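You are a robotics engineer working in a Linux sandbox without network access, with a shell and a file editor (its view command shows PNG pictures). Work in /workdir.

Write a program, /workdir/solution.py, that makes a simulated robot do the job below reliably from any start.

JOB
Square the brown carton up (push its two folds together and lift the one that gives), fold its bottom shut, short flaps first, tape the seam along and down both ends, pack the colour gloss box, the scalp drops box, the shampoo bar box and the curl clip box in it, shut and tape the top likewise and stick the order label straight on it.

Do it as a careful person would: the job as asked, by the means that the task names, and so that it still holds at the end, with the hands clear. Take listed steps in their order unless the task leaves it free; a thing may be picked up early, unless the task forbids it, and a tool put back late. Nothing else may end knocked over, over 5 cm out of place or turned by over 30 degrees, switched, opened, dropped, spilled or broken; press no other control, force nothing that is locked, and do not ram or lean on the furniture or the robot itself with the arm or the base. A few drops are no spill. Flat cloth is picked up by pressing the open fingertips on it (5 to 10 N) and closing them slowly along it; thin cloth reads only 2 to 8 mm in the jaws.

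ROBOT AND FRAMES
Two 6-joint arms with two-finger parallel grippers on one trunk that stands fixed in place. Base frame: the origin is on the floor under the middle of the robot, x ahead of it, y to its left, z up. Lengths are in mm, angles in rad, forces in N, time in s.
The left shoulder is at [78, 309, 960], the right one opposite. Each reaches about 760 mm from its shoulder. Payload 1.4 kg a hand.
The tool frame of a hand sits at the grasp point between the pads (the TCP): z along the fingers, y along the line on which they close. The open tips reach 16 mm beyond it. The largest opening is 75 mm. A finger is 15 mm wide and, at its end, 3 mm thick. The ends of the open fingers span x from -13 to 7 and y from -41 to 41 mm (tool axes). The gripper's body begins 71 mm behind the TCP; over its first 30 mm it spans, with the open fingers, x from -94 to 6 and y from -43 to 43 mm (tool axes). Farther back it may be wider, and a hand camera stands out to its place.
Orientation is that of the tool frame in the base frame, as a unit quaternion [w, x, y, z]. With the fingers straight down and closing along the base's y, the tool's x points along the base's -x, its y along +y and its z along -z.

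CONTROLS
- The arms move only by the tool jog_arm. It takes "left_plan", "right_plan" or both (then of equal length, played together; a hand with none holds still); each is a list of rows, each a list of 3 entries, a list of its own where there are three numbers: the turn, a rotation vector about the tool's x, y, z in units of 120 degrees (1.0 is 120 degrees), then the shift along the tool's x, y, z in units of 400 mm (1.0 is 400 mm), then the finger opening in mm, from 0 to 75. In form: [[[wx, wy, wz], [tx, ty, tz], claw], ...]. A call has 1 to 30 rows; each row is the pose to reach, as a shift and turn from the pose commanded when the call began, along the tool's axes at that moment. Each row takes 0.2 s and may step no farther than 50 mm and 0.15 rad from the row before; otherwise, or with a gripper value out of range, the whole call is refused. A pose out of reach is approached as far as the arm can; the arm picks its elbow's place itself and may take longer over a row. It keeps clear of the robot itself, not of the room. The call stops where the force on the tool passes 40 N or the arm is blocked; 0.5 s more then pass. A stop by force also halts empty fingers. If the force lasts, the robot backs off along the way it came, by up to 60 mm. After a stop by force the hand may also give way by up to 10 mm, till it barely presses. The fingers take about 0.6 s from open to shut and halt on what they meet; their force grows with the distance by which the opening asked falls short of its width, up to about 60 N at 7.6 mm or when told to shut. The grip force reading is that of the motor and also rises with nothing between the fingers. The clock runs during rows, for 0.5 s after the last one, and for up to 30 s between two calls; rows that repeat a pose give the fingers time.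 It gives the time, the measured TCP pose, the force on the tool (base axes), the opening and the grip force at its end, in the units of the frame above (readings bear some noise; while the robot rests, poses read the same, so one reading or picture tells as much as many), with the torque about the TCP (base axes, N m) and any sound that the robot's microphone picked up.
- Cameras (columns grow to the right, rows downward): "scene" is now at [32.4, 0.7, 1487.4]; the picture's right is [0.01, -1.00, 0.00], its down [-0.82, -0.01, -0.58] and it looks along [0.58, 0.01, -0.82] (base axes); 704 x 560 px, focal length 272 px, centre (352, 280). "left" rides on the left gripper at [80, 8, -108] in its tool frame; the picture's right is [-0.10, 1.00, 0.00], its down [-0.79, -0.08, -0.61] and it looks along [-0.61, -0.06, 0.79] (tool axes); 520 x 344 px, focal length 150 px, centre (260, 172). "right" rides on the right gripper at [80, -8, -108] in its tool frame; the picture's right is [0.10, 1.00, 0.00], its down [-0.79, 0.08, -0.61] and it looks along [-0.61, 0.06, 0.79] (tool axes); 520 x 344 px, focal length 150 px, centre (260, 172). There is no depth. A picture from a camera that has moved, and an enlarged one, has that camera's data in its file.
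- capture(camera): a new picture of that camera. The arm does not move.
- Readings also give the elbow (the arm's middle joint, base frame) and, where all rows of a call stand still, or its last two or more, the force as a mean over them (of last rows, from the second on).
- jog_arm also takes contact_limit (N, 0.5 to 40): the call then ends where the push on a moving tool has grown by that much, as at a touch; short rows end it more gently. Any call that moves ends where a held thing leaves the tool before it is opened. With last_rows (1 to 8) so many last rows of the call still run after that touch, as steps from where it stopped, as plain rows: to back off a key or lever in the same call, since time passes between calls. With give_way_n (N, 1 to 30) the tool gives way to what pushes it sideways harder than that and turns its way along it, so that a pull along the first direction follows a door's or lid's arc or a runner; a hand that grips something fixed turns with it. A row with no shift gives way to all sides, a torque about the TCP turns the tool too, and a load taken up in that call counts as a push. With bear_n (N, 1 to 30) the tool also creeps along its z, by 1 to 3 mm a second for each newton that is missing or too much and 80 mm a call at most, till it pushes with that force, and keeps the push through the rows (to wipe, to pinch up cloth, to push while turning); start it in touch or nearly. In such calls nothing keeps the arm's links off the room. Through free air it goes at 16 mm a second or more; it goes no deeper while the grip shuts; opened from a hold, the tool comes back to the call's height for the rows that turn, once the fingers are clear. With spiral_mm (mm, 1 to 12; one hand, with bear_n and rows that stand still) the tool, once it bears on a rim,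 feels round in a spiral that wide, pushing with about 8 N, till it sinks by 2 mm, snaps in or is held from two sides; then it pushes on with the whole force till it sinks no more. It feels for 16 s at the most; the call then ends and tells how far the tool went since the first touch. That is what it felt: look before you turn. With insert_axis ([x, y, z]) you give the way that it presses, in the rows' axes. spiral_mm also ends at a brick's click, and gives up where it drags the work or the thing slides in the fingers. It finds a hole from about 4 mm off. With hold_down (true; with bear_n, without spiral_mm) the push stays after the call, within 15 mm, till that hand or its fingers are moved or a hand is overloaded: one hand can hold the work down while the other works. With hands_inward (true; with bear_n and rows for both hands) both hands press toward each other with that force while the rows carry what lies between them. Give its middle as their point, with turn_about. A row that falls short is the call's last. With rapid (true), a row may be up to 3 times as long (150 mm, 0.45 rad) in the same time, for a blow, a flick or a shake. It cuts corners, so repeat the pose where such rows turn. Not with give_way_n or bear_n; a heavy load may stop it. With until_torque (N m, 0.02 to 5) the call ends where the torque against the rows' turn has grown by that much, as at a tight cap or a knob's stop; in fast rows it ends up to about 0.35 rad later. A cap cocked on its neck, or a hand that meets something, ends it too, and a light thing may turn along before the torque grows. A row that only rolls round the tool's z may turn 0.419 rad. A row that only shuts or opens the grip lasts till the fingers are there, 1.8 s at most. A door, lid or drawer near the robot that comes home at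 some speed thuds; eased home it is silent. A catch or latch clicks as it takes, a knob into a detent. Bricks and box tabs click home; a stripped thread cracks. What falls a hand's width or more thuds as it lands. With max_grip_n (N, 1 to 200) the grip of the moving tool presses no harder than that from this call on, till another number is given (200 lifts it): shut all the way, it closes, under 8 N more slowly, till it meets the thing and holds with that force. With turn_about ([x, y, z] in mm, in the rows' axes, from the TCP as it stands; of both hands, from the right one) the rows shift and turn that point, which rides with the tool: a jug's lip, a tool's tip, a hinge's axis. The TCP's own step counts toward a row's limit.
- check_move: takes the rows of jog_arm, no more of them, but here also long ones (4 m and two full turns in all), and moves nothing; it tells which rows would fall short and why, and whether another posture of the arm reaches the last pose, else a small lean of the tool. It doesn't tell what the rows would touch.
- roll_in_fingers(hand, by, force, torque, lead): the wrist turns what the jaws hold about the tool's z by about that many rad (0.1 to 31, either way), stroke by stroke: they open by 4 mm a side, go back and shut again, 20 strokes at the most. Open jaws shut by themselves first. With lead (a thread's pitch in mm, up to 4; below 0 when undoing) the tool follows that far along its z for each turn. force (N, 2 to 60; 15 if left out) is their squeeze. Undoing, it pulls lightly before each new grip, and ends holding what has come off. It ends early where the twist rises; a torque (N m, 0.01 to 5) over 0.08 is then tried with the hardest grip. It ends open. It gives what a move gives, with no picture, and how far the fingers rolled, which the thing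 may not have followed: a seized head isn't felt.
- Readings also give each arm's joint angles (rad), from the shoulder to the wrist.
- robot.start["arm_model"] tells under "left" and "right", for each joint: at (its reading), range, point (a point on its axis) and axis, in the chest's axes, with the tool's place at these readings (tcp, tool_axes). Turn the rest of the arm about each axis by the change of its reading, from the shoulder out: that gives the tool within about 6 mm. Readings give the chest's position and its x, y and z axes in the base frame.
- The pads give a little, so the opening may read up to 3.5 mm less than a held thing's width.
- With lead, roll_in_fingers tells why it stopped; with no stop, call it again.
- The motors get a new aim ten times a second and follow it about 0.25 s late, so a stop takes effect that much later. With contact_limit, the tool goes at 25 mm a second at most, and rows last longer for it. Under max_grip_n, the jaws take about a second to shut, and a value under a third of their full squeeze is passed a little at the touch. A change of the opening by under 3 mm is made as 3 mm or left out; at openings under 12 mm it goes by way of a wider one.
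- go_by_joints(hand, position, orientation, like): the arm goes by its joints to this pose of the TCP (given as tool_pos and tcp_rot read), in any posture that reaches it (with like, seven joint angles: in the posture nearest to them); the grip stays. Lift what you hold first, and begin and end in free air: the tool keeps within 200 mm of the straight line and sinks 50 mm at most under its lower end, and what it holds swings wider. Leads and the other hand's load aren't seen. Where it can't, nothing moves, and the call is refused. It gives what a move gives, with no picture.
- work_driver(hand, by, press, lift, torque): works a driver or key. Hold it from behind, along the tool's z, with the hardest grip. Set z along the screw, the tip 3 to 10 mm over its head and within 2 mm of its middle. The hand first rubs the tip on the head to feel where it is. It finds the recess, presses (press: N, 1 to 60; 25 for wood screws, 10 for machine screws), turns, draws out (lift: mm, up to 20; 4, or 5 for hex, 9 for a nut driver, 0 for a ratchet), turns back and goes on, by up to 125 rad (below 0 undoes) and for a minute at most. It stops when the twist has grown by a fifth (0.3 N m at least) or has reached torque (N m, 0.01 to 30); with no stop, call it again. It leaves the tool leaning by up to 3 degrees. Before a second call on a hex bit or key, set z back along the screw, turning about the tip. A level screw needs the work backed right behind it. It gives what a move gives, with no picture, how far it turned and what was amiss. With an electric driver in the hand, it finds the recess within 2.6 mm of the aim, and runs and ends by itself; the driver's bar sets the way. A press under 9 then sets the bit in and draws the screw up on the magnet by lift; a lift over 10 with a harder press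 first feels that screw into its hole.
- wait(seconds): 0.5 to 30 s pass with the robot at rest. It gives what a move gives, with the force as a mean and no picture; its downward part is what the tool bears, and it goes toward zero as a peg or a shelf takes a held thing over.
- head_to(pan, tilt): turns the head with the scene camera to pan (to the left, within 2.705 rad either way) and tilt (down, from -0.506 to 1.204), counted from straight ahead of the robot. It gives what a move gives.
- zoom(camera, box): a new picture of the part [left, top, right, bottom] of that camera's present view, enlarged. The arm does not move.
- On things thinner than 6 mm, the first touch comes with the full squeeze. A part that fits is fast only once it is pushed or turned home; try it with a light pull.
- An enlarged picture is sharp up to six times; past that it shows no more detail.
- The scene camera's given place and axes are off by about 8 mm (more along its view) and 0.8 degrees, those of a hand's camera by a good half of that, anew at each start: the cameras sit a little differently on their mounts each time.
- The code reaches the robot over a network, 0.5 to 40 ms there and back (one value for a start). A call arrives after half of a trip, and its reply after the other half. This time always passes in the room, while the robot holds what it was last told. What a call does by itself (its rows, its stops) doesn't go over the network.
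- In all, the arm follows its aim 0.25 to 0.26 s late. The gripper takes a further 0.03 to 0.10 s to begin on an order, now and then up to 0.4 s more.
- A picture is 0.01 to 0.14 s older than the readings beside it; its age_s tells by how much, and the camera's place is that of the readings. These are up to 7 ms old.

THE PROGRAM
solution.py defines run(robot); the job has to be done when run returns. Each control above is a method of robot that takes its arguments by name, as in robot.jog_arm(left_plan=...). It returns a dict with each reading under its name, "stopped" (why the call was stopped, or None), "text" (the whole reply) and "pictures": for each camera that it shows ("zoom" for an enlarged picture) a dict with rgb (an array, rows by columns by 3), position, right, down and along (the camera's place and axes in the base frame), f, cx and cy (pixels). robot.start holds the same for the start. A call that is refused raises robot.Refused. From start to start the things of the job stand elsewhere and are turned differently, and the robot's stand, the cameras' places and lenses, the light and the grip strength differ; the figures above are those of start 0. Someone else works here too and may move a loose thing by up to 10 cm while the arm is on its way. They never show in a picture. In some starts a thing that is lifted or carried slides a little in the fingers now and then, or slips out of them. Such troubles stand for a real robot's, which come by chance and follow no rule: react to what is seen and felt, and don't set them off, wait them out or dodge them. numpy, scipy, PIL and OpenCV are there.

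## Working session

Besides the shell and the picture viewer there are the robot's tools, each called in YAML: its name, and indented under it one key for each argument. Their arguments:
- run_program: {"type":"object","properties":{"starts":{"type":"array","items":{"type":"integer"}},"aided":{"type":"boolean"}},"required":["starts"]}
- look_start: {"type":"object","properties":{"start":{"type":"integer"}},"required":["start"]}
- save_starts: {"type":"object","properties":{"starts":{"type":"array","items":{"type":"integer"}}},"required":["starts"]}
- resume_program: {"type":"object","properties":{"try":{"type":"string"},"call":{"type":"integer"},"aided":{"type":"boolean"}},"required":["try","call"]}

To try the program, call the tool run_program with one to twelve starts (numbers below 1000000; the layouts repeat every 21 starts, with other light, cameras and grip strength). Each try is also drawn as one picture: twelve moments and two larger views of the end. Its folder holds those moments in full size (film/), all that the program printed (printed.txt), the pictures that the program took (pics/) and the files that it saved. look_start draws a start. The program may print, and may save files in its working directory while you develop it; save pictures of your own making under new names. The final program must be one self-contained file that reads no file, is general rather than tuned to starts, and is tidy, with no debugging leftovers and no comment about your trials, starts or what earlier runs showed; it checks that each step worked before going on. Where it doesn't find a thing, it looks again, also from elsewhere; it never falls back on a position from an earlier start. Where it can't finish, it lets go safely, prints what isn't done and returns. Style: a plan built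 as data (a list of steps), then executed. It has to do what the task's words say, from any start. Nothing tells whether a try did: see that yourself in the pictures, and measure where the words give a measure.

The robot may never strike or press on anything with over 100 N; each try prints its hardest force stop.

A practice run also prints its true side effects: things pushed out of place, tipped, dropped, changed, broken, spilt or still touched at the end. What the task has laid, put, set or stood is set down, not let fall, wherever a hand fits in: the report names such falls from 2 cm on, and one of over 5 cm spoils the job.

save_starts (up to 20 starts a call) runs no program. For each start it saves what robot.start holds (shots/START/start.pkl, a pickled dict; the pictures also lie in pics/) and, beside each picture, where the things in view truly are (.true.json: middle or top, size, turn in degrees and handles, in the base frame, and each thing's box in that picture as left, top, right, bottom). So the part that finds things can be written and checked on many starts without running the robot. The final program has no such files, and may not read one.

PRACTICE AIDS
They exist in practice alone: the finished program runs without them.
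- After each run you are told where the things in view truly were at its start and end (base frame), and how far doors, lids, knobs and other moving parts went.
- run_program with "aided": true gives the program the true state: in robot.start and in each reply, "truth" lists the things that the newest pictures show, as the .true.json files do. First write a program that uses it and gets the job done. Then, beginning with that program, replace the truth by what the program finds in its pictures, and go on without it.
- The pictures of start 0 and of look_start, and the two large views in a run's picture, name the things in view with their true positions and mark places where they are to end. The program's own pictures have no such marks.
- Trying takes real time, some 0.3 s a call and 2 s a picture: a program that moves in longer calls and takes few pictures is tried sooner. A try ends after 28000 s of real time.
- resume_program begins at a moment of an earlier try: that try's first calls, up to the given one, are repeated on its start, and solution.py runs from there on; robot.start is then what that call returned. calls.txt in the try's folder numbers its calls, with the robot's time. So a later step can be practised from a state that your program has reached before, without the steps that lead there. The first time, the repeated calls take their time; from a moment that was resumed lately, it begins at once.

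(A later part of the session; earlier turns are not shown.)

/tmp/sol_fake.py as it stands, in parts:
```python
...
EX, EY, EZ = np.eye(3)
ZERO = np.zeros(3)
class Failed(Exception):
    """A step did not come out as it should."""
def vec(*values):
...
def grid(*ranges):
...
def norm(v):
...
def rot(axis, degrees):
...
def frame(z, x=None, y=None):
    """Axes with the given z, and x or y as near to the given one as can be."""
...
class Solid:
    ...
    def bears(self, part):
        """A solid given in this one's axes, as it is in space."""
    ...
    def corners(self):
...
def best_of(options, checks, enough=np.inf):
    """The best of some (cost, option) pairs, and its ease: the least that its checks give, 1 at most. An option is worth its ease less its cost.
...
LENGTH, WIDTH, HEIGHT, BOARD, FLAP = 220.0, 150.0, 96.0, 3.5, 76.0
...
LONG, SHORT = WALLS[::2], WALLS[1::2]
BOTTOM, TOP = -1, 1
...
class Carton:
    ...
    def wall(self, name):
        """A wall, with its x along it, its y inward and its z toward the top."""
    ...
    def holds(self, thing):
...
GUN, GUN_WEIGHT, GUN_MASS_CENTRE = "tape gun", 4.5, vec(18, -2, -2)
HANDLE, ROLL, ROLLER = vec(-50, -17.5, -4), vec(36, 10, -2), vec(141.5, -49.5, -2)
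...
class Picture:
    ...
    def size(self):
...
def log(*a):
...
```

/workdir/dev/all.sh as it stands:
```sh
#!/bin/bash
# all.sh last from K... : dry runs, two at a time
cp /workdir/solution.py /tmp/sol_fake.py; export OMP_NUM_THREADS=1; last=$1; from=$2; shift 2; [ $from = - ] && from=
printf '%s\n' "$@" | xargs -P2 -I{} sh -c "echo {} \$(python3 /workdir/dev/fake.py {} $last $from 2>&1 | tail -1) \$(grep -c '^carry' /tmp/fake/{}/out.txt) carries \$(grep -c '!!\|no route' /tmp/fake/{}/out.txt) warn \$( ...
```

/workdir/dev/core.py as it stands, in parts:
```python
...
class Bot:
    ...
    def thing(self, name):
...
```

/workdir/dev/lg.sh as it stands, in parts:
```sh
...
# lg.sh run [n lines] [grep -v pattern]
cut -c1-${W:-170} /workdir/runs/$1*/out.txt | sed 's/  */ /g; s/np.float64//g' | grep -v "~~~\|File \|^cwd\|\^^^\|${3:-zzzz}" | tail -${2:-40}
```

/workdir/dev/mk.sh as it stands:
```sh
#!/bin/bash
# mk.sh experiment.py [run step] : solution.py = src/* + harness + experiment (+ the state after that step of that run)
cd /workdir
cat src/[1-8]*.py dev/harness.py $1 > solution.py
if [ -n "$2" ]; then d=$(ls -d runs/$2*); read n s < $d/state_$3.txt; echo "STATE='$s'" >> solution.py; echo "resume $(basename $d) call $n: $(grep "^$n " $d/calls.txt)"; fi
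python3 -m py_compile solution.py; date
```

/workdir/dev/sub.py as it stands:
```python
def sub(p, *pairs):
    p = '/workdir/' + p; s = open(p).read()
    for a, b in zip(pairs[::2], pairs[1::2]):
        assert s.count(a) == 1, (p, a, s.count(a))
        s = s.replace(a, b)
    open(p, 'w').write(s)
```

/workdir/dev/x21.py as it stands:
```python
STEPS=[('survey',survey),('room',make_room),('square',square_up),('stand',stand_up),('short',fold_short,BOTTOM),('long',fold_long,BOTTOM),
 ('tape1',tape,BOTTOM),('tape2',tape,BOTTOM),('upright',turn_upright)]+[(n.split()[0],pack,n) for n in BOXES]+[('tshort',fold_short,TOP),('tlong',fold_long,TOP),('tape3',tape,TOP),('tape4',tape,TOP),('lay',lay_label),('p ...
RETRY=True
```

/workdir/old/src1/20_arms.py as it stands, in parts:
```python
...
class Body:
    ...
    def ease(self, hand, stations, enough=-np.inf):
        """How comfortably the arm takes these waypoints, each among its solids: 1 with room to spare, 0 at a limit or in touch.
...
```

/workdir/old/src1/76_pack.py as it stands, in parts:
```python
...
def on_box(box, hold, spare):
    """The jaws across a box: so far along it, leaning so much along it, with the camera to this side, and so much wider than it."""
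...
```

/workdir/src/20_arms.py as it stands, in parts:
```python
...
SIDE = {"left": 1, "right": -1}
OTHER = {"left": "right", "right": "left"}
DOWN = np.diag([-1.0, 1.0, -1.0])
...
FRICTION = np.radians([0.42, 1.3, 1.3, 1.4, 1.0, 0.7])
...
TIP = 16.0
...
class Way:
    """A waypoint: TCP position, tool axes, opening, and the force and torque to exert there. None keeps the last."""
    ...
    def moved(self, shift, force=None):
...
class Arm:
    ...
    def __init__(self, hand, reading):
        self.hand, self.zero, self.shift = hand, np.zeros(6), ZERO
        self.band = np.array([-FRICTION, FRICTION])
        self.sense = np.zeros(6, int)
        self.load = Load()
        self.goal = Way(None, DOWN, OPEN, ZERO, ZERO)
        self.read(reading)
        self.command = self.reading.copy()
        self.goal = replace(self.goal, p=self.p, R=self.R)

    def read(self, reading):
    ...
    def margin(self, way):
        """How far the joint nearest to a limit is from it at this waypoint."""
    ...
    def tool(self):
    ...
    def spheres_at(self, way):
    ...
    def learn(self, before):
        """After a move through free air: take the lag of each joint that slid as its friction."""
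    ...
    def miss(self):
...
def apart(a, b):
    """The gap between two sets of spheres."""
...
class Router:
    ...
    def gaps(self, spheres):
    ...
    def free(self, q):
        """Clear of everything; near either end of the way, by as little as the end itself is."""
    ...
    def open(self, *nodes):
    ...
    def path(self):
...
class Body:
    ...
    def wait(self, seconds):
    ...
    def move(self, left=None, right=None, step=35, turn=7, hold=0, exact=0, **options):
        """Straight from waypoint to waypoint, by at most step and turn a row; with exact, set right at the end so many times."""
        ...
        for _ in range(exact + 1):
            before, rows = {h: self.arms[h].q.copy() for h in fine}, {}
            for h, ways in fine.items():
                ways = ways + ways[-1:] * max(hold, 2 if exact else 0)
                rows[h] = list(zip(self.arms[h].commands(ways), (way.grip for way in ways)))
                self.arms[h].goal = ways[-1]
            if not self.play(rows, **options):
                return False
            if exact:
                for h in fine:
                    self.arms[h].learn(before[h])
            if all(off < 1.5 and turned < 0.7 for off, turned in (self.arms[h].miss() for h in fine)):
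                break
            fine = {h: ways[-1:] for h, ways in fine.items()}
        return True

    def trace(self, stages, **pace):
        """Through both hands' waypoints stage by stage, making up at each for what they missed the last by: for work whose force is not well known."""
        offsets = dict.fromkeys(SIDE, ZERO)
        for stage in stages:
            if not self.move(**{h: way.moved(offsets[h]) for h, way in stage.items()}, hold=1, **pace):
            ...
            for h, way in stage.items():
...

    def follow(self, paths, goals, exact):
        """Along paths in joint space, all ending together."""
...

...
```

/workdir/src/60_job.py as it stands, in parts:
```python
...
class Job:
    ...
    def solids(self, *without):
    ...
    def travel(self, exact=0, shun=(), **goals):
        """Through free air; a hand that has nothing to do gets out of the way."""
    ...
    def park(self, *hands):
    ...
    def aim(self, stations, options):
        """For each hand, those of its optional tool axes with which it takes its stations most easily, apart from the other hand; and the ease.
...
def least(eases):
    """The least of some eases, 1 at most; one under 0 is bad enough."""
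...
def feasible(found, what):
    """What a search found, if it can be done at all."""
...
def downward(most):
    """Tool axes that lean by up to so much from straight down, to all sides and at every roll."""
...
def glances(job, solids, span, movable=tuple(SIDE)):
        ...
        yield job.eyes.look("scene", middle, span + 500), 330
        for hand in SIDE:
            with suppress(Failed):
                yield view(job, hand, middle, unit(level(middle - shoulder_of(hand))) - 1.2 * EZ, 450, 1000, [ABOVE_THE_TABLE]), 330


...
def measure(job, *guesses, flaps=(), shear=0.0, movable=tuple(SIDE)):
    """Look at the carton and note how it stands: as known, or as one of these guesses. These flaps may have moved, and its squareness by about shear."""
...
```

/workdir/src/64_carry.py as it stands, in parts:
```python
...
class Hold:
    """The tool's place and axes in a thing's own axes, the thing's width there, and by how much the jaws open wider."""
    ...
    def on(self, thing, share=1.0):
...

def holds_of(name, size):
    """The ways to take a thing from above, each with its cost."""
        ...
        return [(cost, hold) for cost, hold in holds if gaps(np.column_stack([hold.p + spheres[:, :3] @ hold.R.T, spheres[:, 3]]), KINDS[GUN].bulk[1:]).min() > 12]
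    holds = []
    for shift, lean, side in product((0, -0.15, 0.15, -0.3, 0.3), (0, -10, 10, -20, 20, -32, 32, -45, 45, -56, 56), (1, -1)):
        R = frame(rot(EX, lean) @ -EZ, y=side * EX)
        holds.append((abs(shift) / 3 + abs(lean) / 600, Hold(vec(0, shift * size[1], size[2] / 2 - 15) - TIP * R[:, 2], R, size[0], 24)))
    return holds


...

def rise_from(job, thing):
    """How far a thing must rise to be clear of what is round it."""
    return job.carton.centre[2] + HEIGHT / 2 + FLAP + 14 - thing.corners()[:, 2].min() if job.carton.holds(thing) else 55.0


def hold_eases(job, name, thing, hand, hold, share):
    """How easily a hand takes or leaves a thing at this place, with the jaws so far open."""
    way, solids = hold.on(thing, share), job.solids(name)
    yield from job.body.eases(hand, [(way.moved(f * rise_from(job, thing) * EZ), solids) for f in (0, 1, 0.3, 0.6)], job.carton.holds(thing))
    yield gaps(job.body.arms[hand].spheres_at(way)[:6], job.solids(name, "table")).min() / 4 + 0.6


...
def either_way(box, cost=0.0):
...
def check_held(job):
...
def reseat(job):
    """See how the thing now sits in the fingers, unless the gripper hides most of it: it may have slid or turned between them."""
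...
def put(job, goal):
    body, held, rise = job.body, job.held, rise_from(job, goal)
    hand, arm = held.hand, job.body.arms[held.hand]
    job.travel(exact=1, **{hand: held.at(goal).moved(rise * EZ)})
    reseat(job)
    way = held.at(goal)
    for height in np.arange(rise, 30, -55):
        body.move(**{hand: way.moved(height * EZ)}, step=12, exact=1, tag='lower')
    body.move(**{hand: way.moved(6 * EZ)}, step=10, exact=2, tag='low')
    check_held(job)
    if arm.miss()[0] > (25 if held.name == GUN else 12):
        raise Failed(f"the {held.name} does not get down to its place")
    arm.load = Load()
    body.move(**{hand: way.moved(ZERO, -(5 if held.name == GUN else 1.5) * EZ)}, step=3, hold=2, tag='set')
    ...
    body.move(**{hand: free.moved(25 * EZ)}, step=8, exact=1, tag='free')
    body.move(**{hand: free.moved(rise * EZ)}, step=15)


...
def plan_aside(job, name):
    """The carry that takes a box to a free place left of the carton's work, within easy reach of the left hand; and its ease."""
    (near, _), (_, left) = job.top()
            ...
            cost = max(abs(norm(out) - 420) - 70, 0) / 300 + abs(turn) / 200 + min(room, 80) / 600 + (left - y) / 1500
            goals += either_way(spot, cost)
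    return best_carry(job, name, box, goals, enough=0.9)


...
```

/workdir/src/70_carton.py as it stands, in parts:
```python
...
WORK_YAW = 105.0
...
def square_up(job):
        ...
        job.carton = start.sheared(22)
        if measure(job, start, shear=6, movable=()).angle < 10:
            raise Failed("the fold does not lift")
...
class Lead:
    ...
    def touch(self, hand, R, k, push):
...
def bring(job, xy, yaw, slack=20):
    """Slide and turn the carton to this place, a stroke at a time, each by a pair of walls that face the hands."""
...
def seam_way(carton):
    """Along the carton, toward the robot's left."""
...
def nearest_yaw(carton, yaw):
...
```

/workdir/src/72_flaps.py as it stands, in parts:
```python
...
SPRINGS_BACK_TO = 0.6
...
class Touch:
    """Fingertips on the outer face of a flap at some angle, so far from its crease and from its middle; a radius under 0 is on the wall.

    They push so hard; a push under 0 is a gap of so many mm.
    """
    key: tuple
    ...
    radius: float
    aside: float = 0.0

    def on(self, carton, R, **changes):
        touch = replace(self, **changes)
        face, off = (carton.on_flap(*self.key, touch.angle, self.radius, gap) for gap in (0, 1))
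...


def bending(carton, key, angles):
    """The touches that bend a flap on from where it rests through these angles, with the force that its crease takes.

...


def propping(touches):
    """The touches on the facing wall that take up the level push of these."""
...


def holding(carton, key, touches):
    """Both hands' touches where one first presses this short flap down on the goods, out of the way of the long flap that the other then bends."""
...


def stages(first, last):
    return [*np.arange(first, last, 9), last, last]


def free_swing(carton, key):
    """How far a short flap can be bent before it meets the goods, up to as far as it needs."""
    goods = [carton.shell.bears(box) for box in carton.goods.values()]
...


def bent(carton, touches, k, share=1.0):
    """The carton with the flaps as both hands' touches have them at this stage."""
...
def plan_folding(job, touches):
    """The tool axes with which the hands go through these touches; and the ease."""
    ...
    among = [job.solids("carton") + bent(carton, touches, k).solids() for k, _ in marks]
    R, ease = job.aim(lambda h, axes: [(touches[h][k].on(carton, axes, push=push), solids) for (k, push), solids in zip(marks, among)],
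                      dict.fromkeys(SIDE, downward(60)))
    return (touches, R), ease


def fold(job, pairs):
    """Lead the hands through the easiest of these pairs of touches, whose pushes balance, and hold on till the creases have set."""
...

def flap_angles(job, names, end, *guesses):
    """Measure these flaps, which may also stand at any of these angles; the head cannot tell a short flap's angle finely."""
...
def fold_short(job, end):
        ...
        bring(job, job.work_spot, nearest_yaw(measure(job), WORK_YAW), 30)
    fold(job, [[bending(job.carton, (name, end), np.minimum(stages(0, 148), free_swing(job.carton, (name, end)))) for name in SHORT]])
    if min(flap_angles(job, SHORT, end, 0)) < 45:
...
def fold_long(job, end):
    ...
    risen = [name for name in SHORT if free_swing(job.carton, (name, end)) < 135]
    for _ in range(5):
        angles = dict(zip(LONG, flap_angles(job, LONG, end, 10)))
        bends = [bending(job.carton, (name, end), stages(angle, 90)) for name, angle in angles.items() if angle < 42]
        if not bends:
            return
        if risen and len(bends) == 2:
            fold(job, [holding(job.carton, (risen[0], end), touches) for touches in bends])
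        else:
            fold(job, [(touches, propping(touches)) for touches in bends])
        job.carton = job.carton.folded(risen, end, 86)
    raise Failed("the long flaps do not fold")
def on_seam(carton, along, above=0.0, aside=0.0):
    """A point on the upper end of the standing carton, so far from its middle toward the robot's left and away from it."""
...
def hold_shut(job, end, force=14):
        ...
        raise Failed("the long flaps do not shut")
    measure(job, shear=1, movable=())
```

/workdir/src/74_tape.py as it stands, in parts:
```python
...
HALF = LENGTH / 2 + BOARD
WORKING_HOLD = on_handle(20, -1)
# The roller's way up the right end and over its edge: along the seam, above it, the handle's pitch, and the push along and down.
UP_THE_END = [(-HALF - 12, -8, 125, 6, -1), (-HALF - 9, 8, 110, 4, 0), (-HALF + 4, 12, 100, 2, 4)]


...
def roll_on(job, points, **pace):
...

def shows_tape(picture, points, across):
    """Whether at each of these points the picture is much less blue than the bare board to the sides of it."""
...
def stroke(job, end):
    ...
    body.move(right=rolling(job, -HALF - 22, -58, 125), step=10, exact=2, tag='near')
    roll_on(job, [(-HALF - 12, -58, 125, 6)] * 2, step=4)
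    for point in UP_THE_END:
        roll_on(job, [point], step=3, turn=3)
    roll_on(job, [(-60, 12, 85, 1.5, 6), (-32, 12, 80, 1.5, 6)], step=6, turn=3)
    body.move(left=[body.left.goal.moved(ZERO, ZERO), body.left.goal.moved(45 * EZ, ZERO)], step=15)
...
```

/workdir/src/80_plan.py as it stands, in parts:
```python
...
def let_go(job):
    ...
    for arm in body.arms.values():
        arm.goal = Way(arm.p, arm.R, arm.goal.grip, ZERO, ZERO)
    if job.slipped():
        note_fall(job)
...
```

```bash
cd /workdir && python3 - <<'E'
import sys,re; sys.path.insert(0,'/workdir/dev')
from sub import sub
s=open('src/20_arms.py').read()
a=s.index('    def trace(self'); b=s.index('    def follow(self')
s=s[:a]+'''    def back_off(self, hand, solids):
        """Up and back from the work, whichever way keeps the hand clearest of it and of the other arm."""
        arm, other = self.arms[hand], self.arms[OTHER[hand]]

        def room(shift):
            ways = [arm.goal.moved(f * shift) for f in (0.15, 0.3, 0.5, 0.75, 1)]
            return sum(np.minimum(gaps(arm.spheres_at(way), solids), 10).sum() + min(apart(arm.spheres_at(way), other.spheres_at(other.goal)), 20)
                       + 200 * min(arm.margin(way), 0) for way in ways) + shift[2] / 10

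        if gaps(arm.spheres_at(arm.goal), solids).min() < 15:
            ways = [way for way in map(unit, grid((-2, 3, 1), (-2, 3, 1), (1, 4, 2))) if way @ arm.R[:, 2] < 0]
            self.move(**{hand: arm.goal.moved(max((70 * way for way in ways), key=room))}, step=12)

'''+s[b:]
open('src/20_arms.py','w').write(s)
sub('src/20_arms.py',
'''        self.band = np.array([-FRICTION, FRICTION])
        self.sense''','''        self.sense''',
'''        self.goal = replace(self.goal, p=self.p, R=self.R)
''','''        self.relax()

    def relax(self):
        """Aim at where the tool is, with no push, and forget what was learnt about friction."""
        self.goal = Way(self.p, self.R, self.goal.grip, ZERO, ZERO)
        self.band = np.array([-FRICTION, FRICTION])
''',
'''            if exact:
                for h in fine:
                    self.arms[h].learn(before[h])
''','''            for h in fine:
                if exact and self.arms[h].miss()[0] < 20:
                    self.arms[h].learn(before[h])
''')
sub('src/80_plan.py',
'''        arm.goal = Way(arm.p, arm.R, arm.goal.grip, ZERO, ZERO)
''','''        arm.relax()
''',
'''    with suppress(Failed):
        job.park(*filter''','''    for hand in SIDE:
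        body.back_off(hand, job.solids())
    with suppress(Failed):
        job.park(*filter''')
open('src/60_job.py','a').write('''def glimpse(job, *guesses, shear):
    """Measure the carton if enough of it shows between the hands at work."""
    with suppress(Failed):
        measure(job, *guesses, shear=shear, movable=())
    return job.carton


''')
sub('src/70_carton.py','measure(job, start, shear=6, movable=()).angle','glimpse(job, start, shear=6).angle')
sub('src/72_flaps.py','    measure(job, shear=1, movable=())\n','    glimpse(job, shear=1)\n',
'''    They push so hard; a push under 0 is a gap of so many mm.
''','''    They push so hard; a push under 0 is a gap of so many mm. A firm touch presses the flap on the goods and is not to move it.
''',
'''    aside: float = 0.0

''','''    aside: float = 0.0
    firm: bool = False

''')
s=open('src/72_flaps.py').read()
a=s.index('def bending('); b=s.index('def propping(')
s=s[:a]+'''def bending(carton, key, angles, aside=0.0):
    """The touches that bend a flap on from where it rests through these angles, or till it lies on the goods."""
    rest, limit = carton.flaps[key], free_swing(carton, key)
    return [Touch(key, max(angle, rest), 4 * np.clip((angle - rest) / 14, 0, 1), 52, aside) if angle <= limit else Touch(key, limit, 8, 52, firm=True)
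            for angle in angles]


'''+s[b:]
a=s.index('def holding('); b=s.index('def stages(')
s=s[:a]+'''def holding(carton, short, long, angles, nearer, force):
    """Both hands' touches where one first presses a short flap down on the goods, out of the way of the long flap that the other then bends.

    That one pushes so much nearer to it than the middle, or the carton would turn about the pressing finger.
    """
    pressed, turned_down = carton.wall(short[0]).axes, carton.wall(long[0]).axes
    touches = bending(carton, long, angles, -nearer * np.sign(pressed[:, 1] @ turned_down[:, 0]))
    swing, aside = free_swing(carton, short), 30 * np.sign(turned_down[:, 1] @ pressed[:, 0])
    presses = [Touch(short, angle, push, 45, aside, True)
               for angle, push in zip(np.linspace(SPRINGS_BACK_TO * swing - 6, swing + 6, 6), (0, 1, 3, 4, 8, force))]
    return [replace(touches[0], push=-7)] * len(presses) + touches, presses + presses[-1:] * len(touches)


'''+s[b:]
a=s.index('def fold(job'); b=s.index('def flap_angles(')
s=s[:a]+'''def work_through(job, touches, R):
    """Lead the hands from stage to stage, and give the last one reached.

    What a crease takes is not known, and a finger that went on without its flap would slide down it: so at each stage they push harder till it follows.
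    """
    body, effort, offsets = job.body, 1.0, dict.fromkeys(SIDE, ZERO)
    for k in range(1, len(touches["left"])):
        stage = {h: course[k] for h, course in touches.items()}
        working = [h for h, touch in stage.items() if touch.push > 0 and not touch.firm]
        for _ in range(10):
            ways = {h: touch.on(job.carton, R[h], push=touch.push * (effort if h in working else 1)) for h, touch in stage.items()}
            if not body.move(**{h: way.moved(offsets[h]) for h, way in ways.items()}, step=5, hold=1):
                raise Failed("a hand has run into something")
            misses, pushes = {h: way.p - body.arms[h].p for h, way in ways.items()}, {h: way.force / max(norm(way.force), 1e-6) for h, way in ways.items()}
            lag = sum(misses[h] @ pushes[h] for h in working)
            for h in SIDE:
                offset = offsets[h] + 0.7 * (misses[h] - pushes[h] * (lag / len(working) if h in working else misses[h] @ pushes[h]))
                offsets[h] = offset * min(1, 20 / max(norm(offset), 1))
            log(f'  trace {k} f={effort:.1f} lag={lag:.0f}', *[f"{h[0]} a={stage[h].angle:.0f} e={-misses[h].round()} o={offsets[h].round()}" for h in SIDE])
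            effort = float(np.clip(effort + lag / 25, 0.5, 3.5))
            if lag < 6:
                break
        else:
            break
    return k


def fold(job, pairs):
    """Go through the easiest of these pairs of touches, each with its cost, whose pushes balance; and hold on till the creases have set."""
    body, carton = job.body, job.carton
    choices = [(cost, dict(zip(SIDE, order))) for cost, pair in pairs for order in (pair, pair[::-1])]
    choices = [(cost, touches) for cost, touches in choices if np.subtract(*(touches[h][0].on(carton, DOWN).p[1] for h in SIDE)) > -90]
    touches = feasible(best_of(choices, lambda touches: [plan_folding(job, touches)[1]]), "fold the flaps")
    R = plan_folding(job, touches)[0]
    log('fold', {h: (course[-1].key, course[-1].aside) for h, course in touches.items()})

    def at(k, push, share=1.0):
        return {h: course[k].on(carton, R[h], angle=share * course[k].angle, push=push) for h, course in touches.items()}

    job.travel(exact=1, **at(0, -22))
    body.move(**at(0, -7), exact=2, tag='near')
    last = work_through(job, touches, R)
    body.wait(5)
    for push, share in ((0, 0.83), (0, 0.66), (0, 0.5), (-16, 0.45)):
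        body.move(**at(last, push, share), step=10)
    job.carton = bent(carton, touches, last, SPRINGS_BACK_TO)


'''+s[b:]
open('src/72_flaps.py','w').write(s)
sub('src/72_flaps.py',
'''    R, ease = job.aim(lambda h, axes: [(touches[h][k].on(carton, axes, push=push), solids) for (k, push), solids in zip(marks, among)],
                      dict.fromkeys(SIDE, downward(60)))
    return (touches, R), ease
''','''    return job.aim(lambda h, axes: [(touches[h][k].on(carton, axes, push=push), solids) for (k, push), solids in zip(marks, among)],
                   dict.fromkeys(SIDE, downward(60)))
''',
'"""How far a short flap can be bent','"""How far a flap can be bent',
'[[bending(job.carton, (name, end), np.minimum(stages(0, 148), free_swing(job.carton, (name, end)))) for name in SHORT]]','[(0, [bending(job.carton, (name, end), stages(0, 148)) for name in SHORT])]',
'''    for _ in range(5):
        angles = dict(zip(LONG, flap_angles(job, LONG, end, 10)))
        bends = [bending(job.carton, (name, end), stages(angle, 90)) for name, angle in angles.items() if angle < 42]
        if not bends:
            return
        if risen and len(bends) == 2:
            fold(job, [holding(job.carton, (risen[0], end), touches) for touches in bends])
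        else:
            fold(job, [(touches, propping(touches)) for touches in bends])
''','''    for force in (15, 20, 25, 25, 25):
        courses = {(name, end): stages(angle, 90) for name, angle in zip(LONG, flap_angles(job, LONG, end, 10)) if angle < 42}
        if not courses:
            return
        if end == TOP:
            bring(job, job.work_spot, nearest_yaw(job.carton, WORK_YAW), 36)
        if risen and len(courses) == 2:
            fold(job, [((50 - nearer) / 80, holding(job.carton, (risen[0], end), *course, nearer, force)) for course in courses.items() for nearer in (50, 35, 20)])
        else:
            fold(job, [(0, (touches, propping(touches))) for touches in (bending(job.carton, *course) for course in courses.items())])
''')
sub('src/64_carry.py',
'''def holds_of(name, size):''','''def on_box(size, shift, lean, side):
    R = frame(rot(EX, lean) @ -EZ, y=side * EX)
    return Hold(vec(0, shift * size[1], size[2] / 2 - 15) - TIP * R[:, 2], R, size[0], 24)


def holds_of(name, size):''',
'''    holds = []
    for shift, lean, side in product((0, -0.15, 0.15, -0.3, 0.3), (0, -10, 10, -20, 20, -32, 32, -45, 45, -56, 56), (1, -1)):
        R = frame(rot(EX, lean) @ -EZ, y=side * EX)
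        holds.append((abs(shift) / 3 + abs(lean) / 600, Hold(vec(0, shift * size[1], size[2] / 2 - 15) - TIP * R[:, 2], R, size[0], 24)))
    return holds
''','''    return [(abs(shift) / 3 + abs(lean) / 600, on_box(size, shift, lean, side))
            for shift, lean, side in product((0, -0.15, 0.15, -0.3, 0.3), (0, -10, 10, -20, 20, -32, 32, -45, 45, -56, 56), (1, -1))]
''',
'''    body, held, rise = job.body, job.held, rise_from(job, goal)
    hand, arm = held.hand, job.body.arms[held.hand]
    job.travel(exact=1, **{hand: held.at(goal).moved(rise * EZ)})
    reseat(job)
    way = held.at(goal)
    for height in np.arange(rise, 30, -55):
        body.move(**{hand: way.moved(height * EZ)}, step=12, exact=1, tag='lower')
    body.move(**{hand: way.moved(6 * EZ)}, step=10, exact=2, tag='low')
    check_held(job)
    if arm.miss()[0] > (25 if held.name == GUN else 12):
        raise Failed(f"the {held.name} does not get down to its place")
''','''    body, held, shifts = job.body, job.held, way_down(job, goal)
    hand, arm = held.hand, job.body.arms[held.hand]
    job.travel(exact=1, **{hand: held.at(goal).moved(shifts[0])})
    reseat(job)
    way = held.at(goal)
    for shift in shifts:
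        body.move(**{hand: way.moved(shift)}, step=10, exact=1 + (shift[2] < 10), tag='lower')
        check_held(job)
        if arm.miss()[0] > (25 if held.name == GUN else 14):
            raise Failed(f"the {held.name} does not get down to its place")
''',
'''    body.move(**{hand: free.moved(rise * EZ)}, step=15)''','''    body.move(**{hand: [free.moved(shift) for shift in shifts[-2::-1]]}, step=15)''',
'''def rise_from(job, thing):
    """How far a thing must rise to be clear of what is round it."""
    return job.carton.centre[2] + HEIGHT / 2 + FLAP + 14 - thing.corners()[:, 2].min() if job.carton.holds(thing) else 55.0
''','''def way_down(job, thing):
    """The shifts from its place through which a thing comes down to it; into the carton, well off the flap at the nearer end."""
    carton = job.carton
    if not carton.holds(thing):
        return [55 * EZ, 6 * EZ]
    rim = carton.centre[2] + HEIGHT / 2 - thing.corners()[:, 2].min()
    inward = 14 * np.sign(carton.along @ (carton.centre - thing.centre)) * carton.along
    return [inward + (rim + above) * EZ for above in (FLAP + 14, FLAP / 2, -12)] + [6 * EZ]
''',
'''[(way.moved(f * rise_from(job, thing) * EZ), solids) for f in (0, 1, 0.3, 0.6)]''','''[(way.moved(shift), solids) for shift in (ZERO, *way_down(job, thing)[:-1])]''',
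'''    """The carry that takes a box to a free place left of the carton's work, within easy reach of the left hand; and its ease."""''',
'''    """The carry that takes a box to a free place left of the carton's work, where the left hand can take it aslant to pack it; and its ease."""''',
'''            goals += either_way(spot, cost)
''','''            goals += either_way(spot, cost + 1 - least(hold_eases(job, name, spot, "left", on_box(box.size, -0.15, 45, 1), 1)))
''')
sub('src/74_tape.py',
'''# The roller's way up the right end and over its edge: along the seam, above it, the handle's pitch, and the push along and down.
UP_THE_END = [(-HALF - 12, -8, 125, 6, -1), (-HALF - 9, 8, 110, 4, 0), (-HALF + 4, 12, 100, 2, 4)]
''','',
'''def shows_tape(''','''def roll_up(job):
    """Up the right end, and higher till the roller has climbed over the ends of the long flaps."""
    roll_on(job, [(-HALF - 12, -58, 125, 6)] * 2, step=4)
    roll_on(job, [(-HALF - 12, -8, 125, 6, -1)], step=3)
    for above in (8, 12, 16, 20):
        roll_on(job, [(-HALF - 9, above, 110, 4)], step=3, turn=3)
        roller = job.body.right.tool.bears(job.held.seat).at(*ROLLER)
        log('   roller', (roller - on_seam(job.carton, -HALF)) @ seam_way(job.carton), roller[2] - on_seam(job.carton, 0)[2])
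        if (roller - on_seam(job.carton, -HALF)) @ seam_way(job.carton) > 15:
            break
    roll_on(job, [(-HALF + 4, 12, 100, 2, 4)], step=3, turn=3)


def shows_tape(''',
'''    roll_on(job, [(-HALF - 12, -58, 125, 6)] * 2, step=4)
    for point in UP_THE_END:
        roll_on(job, [point], step=3, turn=3)
''','''    roll_up(job)
''')
E
cat src/[1-8]*.py > /tmp/m.py; python3 - <<'E'
import sys; sys.path.insert(0,'/tmp')
import m, numpy as np
for side in (1,-1):
    h=m.on_box(m.vec(36,125,36),-0.15,45,side); print(side,h.p,h.R[:,2].round(2),h.R[:,0].round(2))
E
```

```text
1 [  0.        -30.0637085  14.3137085] [ 0.    0.71 -0.71] [-0.    0.71  0.71]
-1 [  0.        -30.0637085  14.3137085] [ 0.    0.71 -0.71] [ 0.   -0.71 -0.71]
```

```bash
cd /workdir && sed -i 's/on_box(box.size, -0.15, 45, 1)/on_box(box.size, 0.15, 45, -1)/' src/64_carry.py && sed -i 's/Touch(key, limit, 8, 52, firm=True)/Touch(key, limit, 10, 52, firm=True)/' src/72_flaps.py && dev/mk.sh dev/x21.py && time dev/all.sh - - 0 2 13 8; for k in 0 2 13 8; do grep "^fold" /tmp/fake/$k/out.txt | sed 's/np.float64//g' | sed -n 5p; done
```

```text
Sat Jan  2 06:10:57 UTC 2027
2 8 carries 7 warn == gunback done #730 t=1521.7 cpu=0.3
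0 9 carries 1 warn == gunback done #776 t=1576.1 cpu=0.2
8 9 carries 2 warn == gunback done #756 t=1571.9 cpu=0.3
13 9 carries 6 warn == gunback done #775 t=1603.0 cpu=0.3
fold {'left': (('front', 1), (50.0)), 'right': (('left', 1), (30.0))}
fold {'left': (('front', 1), (50.0)), 'right': (('left', 1), (30.0))}
fold {'left': (('front', 1), (50.0)), 'right': (('left', 1), (30.0))}
fold {'left': (('front', 1), (50.0)), 'right': (('left', 1), (30.0))}
real	3m51.044s
user	7m29.163s
sys	0m0.329s
```

run_program:
  starts: [2,13,8,6,0,1]
  aided: true

```text
start 2: the program ran to its end; ended at 1497 s after 752 calls; force stops 1, the hardest at 40 N; side effects: none; picture: runs/087_start2/film.png
truly, at the start (base frame, mm): colour gloss box middle [455.0, 114.0, 758.0], turned 17.0 degrees; brown carton inside top [401.0, -78.0, 818.0], turned -108.0 degrees; scalp drops box middle [368.0, 259.0, 758.0], turned 26.0 degrees; shampoo bar box middle [314.0, 108.0, 755.0], turned -84.0 degrees; curl clip box middle [550.0, 255.0, 752.0], turned 34.0 degrees; order label middle [617.0, 116.0, 815.0], turned -85.0 degrees; brown carton front bottom flap middle [359.0, -64.0, 742.0], turned to 0.0 degrees (shut 90.0, open 0.0); brown carton left bottom flap middle [374.0, -32.0, 748.0], turned to 0.0 degrees (shut 90.0, open 0.0); brown carton back bottom flap middle [312.0, -206.0, 751.0], turned to 0.0 degrees (shut 90.0, open 0.0); brown carton left wall middle [452.0, -57.0, 748.0], turned to 2.0 degrees (shut 90.0, open 0.0); brown carton back wall middle [394.0, -233.0, 751.0], turned to 178.0 degrees (shut 90.0, open 0.0); label feeder middle [643.0, 118.0, 777.0], turned -85.0 degrees; brown carton left top flap middle [530.0, -83.0, 748.0], turned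 to 0.0 degrees (shut 90.0, open 0.0); brown carton front top flap middle [523.0, -118.0, 742.0], turned to 0.0 degrees (shut 90.0, open 0.0); brown carton back top flap middle [476.0, -260.0, 751.0], turned to 0.0 degrees (shut 90.0, open 0.0)
truly, at the end (base frame, mm): brown carton middle [328.0, -58.0, 864.0], turned -89.0 degrees; colour gloss box middle [535.0, 358.0, 758.0], turned 118.0 degrees; scalp drops box middle [368.0, 259.0, 758.0], turned 26.0 degrees; shampoo bar box middle [415.0, 383.0, 755.0], turned -75.0 degrees; curl clip box middle [550.0, 255.0, 752.0], turned 34.0 degrees; order label middle [617.0, 116.0, 815.0], turned -85.0 degrees; red tape gun middle [468.0, -476.0, 769.0], turned 38.0 degrees
truly, parts that move: brown carton front bottom flap turns from 90 (shut) to 0 (open) degrees: 0 at the start, -1.6 to 78 on the way, 34.9 at the end; brown carton left bottom flap turns from 90 (shut) to 0 (open) degrees: 0 at the start, -0.1 to 156.6 on the way, 91.3 at the end; brown carton back bottom flap turns from 90 (shut) to 0 (open) degrees: 0 at the start, -10.4 to 90.6 on the way, 53.4 at the end; brown carton left wall turns from 90 (shut) to 0 (open) degrees: 2 at the start, 2 to 135 on the way, 90 at the end; brown carton back wall turns from 90 (shut) to 0 (open) degrees: 178 at the start, 45 to 178 on the way, 90 at the end; brown carton left top flap turns from 90 (shut) to 0 (open) degrees: 0 at the start, -0.2 to 4.8 on the way, 1 at the end; brown carton front top flap turns from 90 (shut) to 0 (open) degrees: 0 at the start, -0.8 to 6.5 on the way, 0.5 at the end; brown carton back top flap turns from 90 (shut) to 0 (open) degrees: 0 at the start, -2.1 to 5 on the way, 5 at the end
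square: the fold does not lift
tape1: the tape does not lie along the seam
tape1: the tape does not lie along the seam
tape1: the tape does not lie along the seam
tape1: the tape does not lie along the seam
failed in tape1

start 13: the program ran to its end; ended at 2898 s after 1484 calls; force stops 1, the hardest at 55 N; side effects: none; picture: runs/087_start13/film.png
truly, at the start (base frame, mm): brown carton middle [407.0, -234.0, 742.0], turned -82.0 degrees; colour gloss box middle [367.0, 145.0, 758.0], turned -4.0 degrees; brown carton inside top [366.0, -239.0, 818.0], turned -82.0 degrees; scalp drops box middle [380.0, -33.0, 758.0], turned -180.0 degrees; shampoo bar box middle [517.0, -25.0, 755.0], turned -154.0 degrees; curl clip box middle [515.0, 82.0, 752.0], turned -145.0 degrees; order label middle [606.0, 40.0, 815.0], turned -92.0 degrees; brown carton left bottom flap middle [321.0, -210.0, 748.0], turned to 0.0 degrees (shut 90.0, open 0.0); brown carton front bottom flap middle [322.0, -245.0, 742.0], turned to 0.0 degrees (shut 90.0, open 0.0); brown carton left wall middle [403.0, -199.0, 748.0], turned to 2.0 degrees (shut 90.0, open 0.0); brown carton left top flap middle [485.0, -188.0, 748.0], turned to 0.0 degrees (shut 90.0, open 0.0); brown carton front top flap middle [493.0, -222.0, 742.0], turned to 0.0 degrees (shut 90.0, open 0.0); brown carton back bottom flap middle [342.0, -394.0, 751.0], turned to 0.0 degrees (shut 90.0, open 0.0); brown carton back wall middle [427.0, -382.0, 751.0], turned to 178.0 degrees (shut 90.0, open 0.0); brown carton back top flap middle [513.0, -371.0, 751.0], turned to 0.0 degrees (shut 90.0, open 0.0); label feeder middle [632.0, 39.0, 777.0], turned -92.0 degrees
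truly, at the end (base frame, mm): brown carton middle [513.0, -109.0, 790.0], turned -75.0 degrees; colour gloss box middle [399.0, -108.0, 765.0], turned -169.0 degrees; brown carton inside top [439.0, -129.0, 748.0], turned -75.0 degrees; scalp drops box middle [452.0, -89.0, 765.0], turned 8.0 degrees; shampoo bar box middle [391.0, -89.0, 798.0], turned 8.0 degrees; curl clip box middle [455.0, -76.0, 796.0], turned 7.0 degrees; order label middle [470.0, -131.0, 840.0], turned -165.0 degrees; red tape gun middle [443.0, -635.0, 769.0], turned -9.0 degrees
truly, parts that move: brown carton left bottom flap turns from 90 (shut) to 0 (open) degrees: 0 at the start, 0 to 158.3 on the way, 89.7 at the end; brown carton front bottom flap turns from 90 (shut) to 0 (open) degrees: 0 at the start, -2.2 to 90.4 on the way, 90 at the end; brown carton left wall turns from 90 (shut) to 0 (open) degrees: 2 at the start, 2 to 135 on the way, 89.1 at the end; brown carton left top flap turns from 90 (shut) to 0 (open) degrees: 0 at the start, -0.9 to 105.7 on the way, 89.9 at the end; brown carton front top flap turns from 90 (shut) to 0 (open) degrees: 0 at the start, -1.2 to 90.5 on the way, 90.3 at the end; brown carton back bottom flap turns from 90 (shut) to 0 (open) degrees: 0 at the start, -8.1 to 90.4 on the way, 90 at the end; brown carton back wall turns from 90 (shut) to 0 (open) degrees: 178 at the start, 45 to 178 on the way, 90.9 at the end; brown carton back top flap turns from 90 (shut) to 0 (open) degrees: 0 at the start, -1.5 to 90.4 on the way, 90.2 at the end
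room: the fingers do not get round the shampoo bar box
tape2: the tape does not lie along the seam
tape3: the tape does not lie along the seam
tape3: the tape does not lie along the seam

start 8: the program ran to its end; ended at 820 s after 403 calls; force stops 0; side effects: po carton front bottom is still touched; picture: runs/087_start8/film.png
truly, at the start (base frame, mm): colour gloss box middle [548.0, 307.0, 758.0], turned -98.0 degrees; brown carton inside top [457.0, -70.0, 818.0], turned -94.0 degrees; scalp drops box middle [446.0, 135.0, 758.0], turned -71.0 degrees; shampoo bar box middle [627.0, 165.0, 755.0], turned 176.0 degrees; curl clip box middle [608.0, 66.0, 752.0], turned 165.0 degrees; order label middle [714.0, 124.0, 815.0], turned -100.0 degrees; brown carton left bottom flap middle [419.0, -33.0, 748.0], turned to 0.0 degrees (shut 90.0, open 0.0); brown carton front bottom flap middle [413.0, -68.0, 742.0], turned to 0.0 degrees (shut 90.0, open 0.0); brown carton back bottom flap middle [404.0, -217.0, 751.0], turned to 0.0 degrees (shut 90.0, open 0.0); brown carton left wall middle [501.0, -38.0, 748.0], turned to 2.0 degrees (shut 90.0, open 0.0); brown carton back wall middle [490.0, -222.0, 751.0], turned to 178.0 degrees (shut 90.0, open 0.0); brown carton left top flap middle [583.0, -43.0, 748.0], turned to 0.0 degrees (shut 90.0, open 0.0); brown carton back top flap middle [576.0, -228.0, 751.0], turned to 0.0 degrees (shut 90.0, open 0.0); label feeder middle [739.0, 120.0, 777.0], turned -100.0 degrees
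truly, at the end (base frame, mm): brown carton middle [198.0, -120.0, 734.0], turned -90.0 degrees; colour gloss box middle [548.0, 307.0, 758.0], turned -98.0 degrees; scalp drops box middle [442.0, 260.0, 758.0], turned -96.0 degrees; shampoo bar box middle [627.0, 165.0, 755.0], turned 176.0 degrees; curl clip box middle [444.0, 184.0, 752.0], turned -87.0 degrees; order label middle [714.0, 124.0, 815.0], turned -100.0 degrees; brown carton right bottom flap middle [208.0, -197.0, 823.0], turned to 90.1 degrees (shut 90.0, open 0.0); brown carton right top flap middle [310.0, -235.0, 749.0], turned to 0.2 degrees (shut 90.0, open 0.0)
truly, parts that move: brown carton left bottom flap turns from 90 (shut) to 0 (open) degrees: 0 at the start, 0 to 157 on the way, 91.6 at the end; brown carton front bottom flap turns from 90 (shut) to 0 (open) degrees: 0 at the start, -4.2 to 90.4 on the way, 52.5 at the end; brown carton back bottom flap turns from 90 (shut) to 0 (open) degrees: 0 at the start, -10.4 to 90.3 on the way, 52 at the end; brown carton left wall turns from 90 (shut) to 0 (open) degrees: 2 at the start, 2 to 135 on the way, 87.4 at the end; brown carton back wall turns from 90 (shut) to 0 (open) degrees: 178 at the start, 45 to 178 on the way, 92.6 at the end; brown carton left top flap turns from 90 (shut) to 0 (open) degrees: 0 at the start, 0 to 0.2 on the way, 0.2 at the end; brown carton back top flap turns from 90 (shut) to 0 (open) degrees: 0 at the start, -0.5 to 4.2 on the way, -0.5 at the end; brown carton front top flap turns from 90 (shut) to 0 (open) degrees: 0 at the start, -1.3 to 6.4 on the way, 1.5 at the end
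room: the fingers do not get round the curl clip box
long: no way to fold the flaps
long: no way to fold the flaps
long: no way to fold the flaps
long: no way to fold the flaps
failed in long

start 6: the program ran to its end; ended at 2211 s after 984 calls; force stops 0; side effects: po carton front bottom is still touched; picture: runs/087_start6/film.png
truly, at the start (base frame, mm): brown carton middle [493.0, -239.0, 742.0], turned -95.0 degrees; colour gloss box middle [466.0, 107.0, 758.0], turned 167.0 degrees; brown carton inside top [451.0, -236.0, 818.0], turned -95.0 degrees; scalp drops box middle [386.0, 150.0, 758.0], turned -171.0 degrees; shampoo bar box middle [567.0, 94.0, 755.0], turned 136.0 degrees; curl clip box middle [550.0, -59.0, 752.0], turned -37.0 degrees; order label middle [712.0, 76.0, 815.0], turned -123.0 degrees; brown carton left bottom flap middle [414.0, -198.0, 748.0], turned to 0.0 degrees (shut 90.0, open 0.0); brown carton front bottom flap middle [407.0, -233.0, 742.0], turned to 0.0 degrees (shut 90.0, open 0.0); brown carton left wall middle [496.0, -204.0, 748.0], turned to 2.0 degrees (shut 90.0, open 0.0); brown carton back bottom flap middle [395.0, -382.0, 751.0], turned to 0.0 degrees (shut 90.0, open 0.0); brown carton back wall middle [481.0, -389.0, 751.0], turned to 178.0 degrees (shut 90.0, open 0.0); brown carton left top flap middle [578.0, -211.0, 748.0], turned to 0.0 degrees (shut 90.0, open 0.0); brown carton back top flap middle [567.0, -396.0, 751.0], turned to 0.0 degrees (shut 90.0, open 0.0)
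truly, at the end (base frame, mm): brown carton middle [197.0, -93.0, 750.0], turned -90.0 degrees; colour gloss box middle [438.0, 255.0, 758.0], turned -97.0 degrees; scalp drops box middle [386.0, 150.0, 758.0], turned -171.0 degrees; shampoo bar box middle [587.0, 283.0, 755.0], turned 68.0 degrees; curl clip box middle [495.0, 130.0, 752.0], turned -92.0 degrees; order label middle [712.0, 76.0, 815.0], turned -123.0 degrees; brown carton right wall middle [249.0, -208.0, 807.0], turned to 87.4 degrees (shut 90.0, open 0.0); brown carton right bottom flap middle [217.0, -170.0, 837.0], turned to 91.1 degrees (shut 90.0, open 0.0); brown carton right top flap middle [310.0, -207.0, 752.0], turned to 0.3 degrees (shut 90.0, open 0.0)
truly, parts that move: brown carton left bottom flap turns from 90 (shut) to 0 (open) degrees: 0 at the start, 0 to 157.7 on the way, 92.4 at the end; brown carton front bottom flap turns from 90 (shut) to 0 (open) degrees: 0 at the start, -1.5 to 85.5 on the way, 48.1 at the end; brown carton left wall turns from 90 (shut) to 0 (open) degrees: 2 at the start, 2 to 135 on the way, 87.4 at the end; brown carton back bottom flap turns from 90 (shut) to 0 (open) degrees: 0 at the start, -8.7 to 90.4 on the way, 44 at the end; brown carton back wall turns from 90 (shut) to 0 (open) degrees: 178 at the start, 45 to 178 on the way, 92.6 at the end; brown carton left top flap turns from 90 (shut) to 0 (open) degrees: 0 at the start, 0 to 0.9 on the way, 0.9 at the end; brown carton back top flap turns from 90 (shut) to 0 (open) degrees: 0 at the start, -0.1 to 1.4 on the way, 0.2 at the end; brown carton front top flap turns from 90 (shut) to 0 (open) degrees: 0 at the start, -1.4 to 4.1 on the way, 0.7 at the end
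room: the colour gloss box is no longer where it was
long: the long flaps do not fold
long: the long flaps do not fold
long: the long flaps do not fold
long: the long flaps do not fold
failed in long

start 0: the program ran to its end; ended at 300 s after 169 calls; force stops 0; side effects: po drops is still touched; picture: runs/087_start0/film.png
truly, at the start (base frame, mm): brown carton middle [491.0, -202.0, 742.0], turned -85.0 degrees; colour gloss box middle [469.0, 212.0, 758.0], turned -174.0 degrees; brown carton inside top [450.0, -205.0, 818.0], turned -85.0 degrees; scalp drops box middle [612.0, 56.0, 758.0], turned 120.0 degrees; shampoo bar box middle [480.0, 15.0, 755.0], turned 3.0 degrees; curl clip box middle [655.0, -87.0, 752.0], turned 7.0 degrees; order label middle [744.0, 87.0, 815.0], turned -78.0 degrees; brown carton left bottom flap middle [406.0, -174.0, 748.0], turned to 0.0 degrees (shut 90.0, open 0.0); brown carton front bottom flap middle [405.0, -209.0, 742.0], turned to 0.0 degrees (shut 90.0, open 0.0); brown carton back bottom flap middle [418.0, -359.0, 751.0], turned to 0.0 degrees (shut 90.0, open 0.0); brown carton left wall middle [488.0, -167.0, 748.0], turned to 2.0 degrees (shut 90.0, open 0.0); brown carton back wall middle [504.0, -351.0, 751.0], turned to 178.0 degrees (shut 90.0, open 0.0); brown carton left top flap middle [571.0, -160.0, 748.0], turned to 0.0 degrees (shut 90.0, open 0.0); brown carton front top flap middle [577.0, -195.0, 742.0], turned to 0.0 degrees (shut 90.0, open 0.0); brown carton back top flap middle [590.0, -344.0, 751.0], turned to 0.0 degrees (shut 90.0, open 0.0)
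truly, at the end (base frame, mm): colour gloss box middle [469.0, 212.0, 758.0], turned -174.0 degrees; brown carton inside top [450.0, -205.0, 818.0], turned -85.0 degrees; scalp drops box middle [196.0, 587.0, 960.0], turned 150.0 degrees; shampoo bar box middle [552.0, 270.0, 755.0], turned 66.0 degrees; curl clip box middle [655.0, -87.0, 752.0], turned 7.0 degrees; order label middle [744.0, 87.0, 815.0], turned -78.0 degrees; brown carton right bottom flap middle [425.0, -393.0, 744.0], turned to -0.0 degrees (shut 90.0, open 0.0); brown carton back bottom flap middle [418.0, -359.0, 751.0], turned to 0.0 degrees (shut 90.0, open 0.0)
truly, parts that move: brown carton left bottom flap turns from 90 (shut) to 0 (open) degrees: 0 at the start, 0 to 0 on the way, 0 at the end; brown carton front bottom flap turns from 90 (shut) to 0 (open) degrees: 0 at the start, 0 to 0 on the way, 0 at the end; brown carton back bottom flap turns from 90 (shut) to 0 (open) degrees: 0 at the start, 0 to 0 on the way, 0 at the end; brown carton left wall turns from 90 (shut) to 0 (open) degrees: 2 at the start, 2 to 2 on the way, 2 at the end; brown carton back wall turns from 90 (shut) to 0 (open) degrees: 178 at the start, 178 to 178 on the way, 178 at the end; brown carton left top flap turns from 90 (shut) to 0 (open) degrees: 0 at the start, 0 to 0 on the way, 0 at the end; brown carton front top flap turns from 90 (shut) to 0 (open) degrees: 0 at the start, 0 to 0 on the way, 0 at the end; brown carton back top flap turns from 90 (shut) to 0 (open) degrees: 0 at the start, 0 to 0 on the way, 0 at the end
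room: the scalp drops box does not get down to its place
failed in room

start 1: the program ran to its end; ended at 830 s after 371 calls; force stops 0; side effects: none; picture: runs/087_start1/film.png
truly, at the start (base frame, mm): brown carton middle [368.0, -78.0, 742.0], turned -67.0 degrees; colour gloss box middle [536.0, 215.0, 758.0], turned 168.0 degrees; brown carton inside top [329.0, -95.0, 818.0], turned -67.0 degrees; scalp drops box middle [351.0, 220.0, 758.0], turned -94.0 degrees; shampoo bar box middle [425.0, 141.0, 755.0], turned 177.0 degrees; curl clip box middle [337.0, 329.0, 752.0], turned 73.0 degrees; order label middle [635.0, 172.0, 815.0], turned -84.0 degrees; brown carton left bottom flap middle [278.0, -79.0, 748.0], turned to 0.0 degrees (shut 90.0, open 0.0); brown carton left wall middle [354.0, -46.0, 748.0], turned to 2.0 degrees (shut 90.0, open 0.0); brown carton front bottom flap middle [289.0, -113.0, 742.0], turned to 0.0 degrees (shut 90.0, open 0.0); brown carton left top flap middle [429.0, -13.0, 748.0], turned to 0.0 degrees (shut 90.0, open 0.0); brown carton front top flap middle [447.0, -44.0, 742.0], turned to 0.0 degrees (shut 90.0, open 0.0); brown carton back bottom flap middle [348.0, -250.0, 751.0], turned to 0.0 degrees (shut 90.0, open 0.0); brown carton back wall middle [428.0, -216.0, 751.0], turned to 178.0 degrees (shut 90.0, open 0.0); brown carton back top flap middle [507.0, -181.0, 751.0], turned to 0.0 degrees (shut 90.0, open 0.0); label feeder middle [660.0, 175.0, 777.0], turned -84.0 degrees
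truly, at the end (base frame, mm): brown carton middle [373.0, -215.0, 864.0], turned -55.0 degrees; colour gloss box middle [536.0, 215.0, 758.0], turned 168.0 degrees; brown carton inside top [437.0, -171.0, 906.0], turned -55.0 degrees; scalp drops box middle [351.0, 220.0, 758.0], turned -94.0 degrees; shampoo bar box middle [388.0, 416.0, 755.0], turned -70.0 degrees; curl clip box middle [337.0, 329.0, 752.0], turned 73.0 degrees; order label middle [635.0, 172.0, 815.0], turned -84.0 degrees; brown carton front bottom flap middle [371.0, -217.0, 950.0], turned to -5.2 degrees (shut 90.0, open 0.0); brown carton right bottom flap middle [512.0, -306.0, 946.0], turned to 4.3 degrees (shut 90.0, open 0.0)
truly, parts that move: brown carton left bottom flap turns from 90 (shut) to 0 (open) degrees: 0 at the start, 0 to 18.9 on the way, 5.3 at the end; brown carton left wall turns from 90 (shut) to 0 (open) degrees: 2 at the start, 2 to 135 on the way, 45.5 at the end; brown carton front bottom flap turns from 90 (shut) to 0 (open) degrees: 0 at the start, -19 to 1.2 on the way, -5.2 at the end; brown carton left top flap turns from 90 (shut) to 0 (open) degrees: 0 at the start, -1.3 to 0 on the way, -1.2 at the end; brown carton front top flap turns from 90 (shut) to 0 (open) degrees: 0 at the start, -6.6 to 11.7 on the way, -0.3 at the end; brown carton back bottom flap turns from 90 (shut) to 0 (open) degrees: 0 at the start, -17.6 to 28.6 on the way, -2.2 at the end; brown carton back wall turns from 90 (shut) to 0 (open) degrees: 178 at the start, 45 to 178 on the way, 134.5 at the end; brown carton back top flap turns from 90 (shut) to 0 (open) degrees: 0 at the start, -0.5 to 4.2 on the way, 0.6 at the end
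stand: the carton has fallen back
long: no way to fold the flaps
long: no way to fold the flaps
long: no way to fold the flaps
long: no way to fold the flaps
failed in long
```

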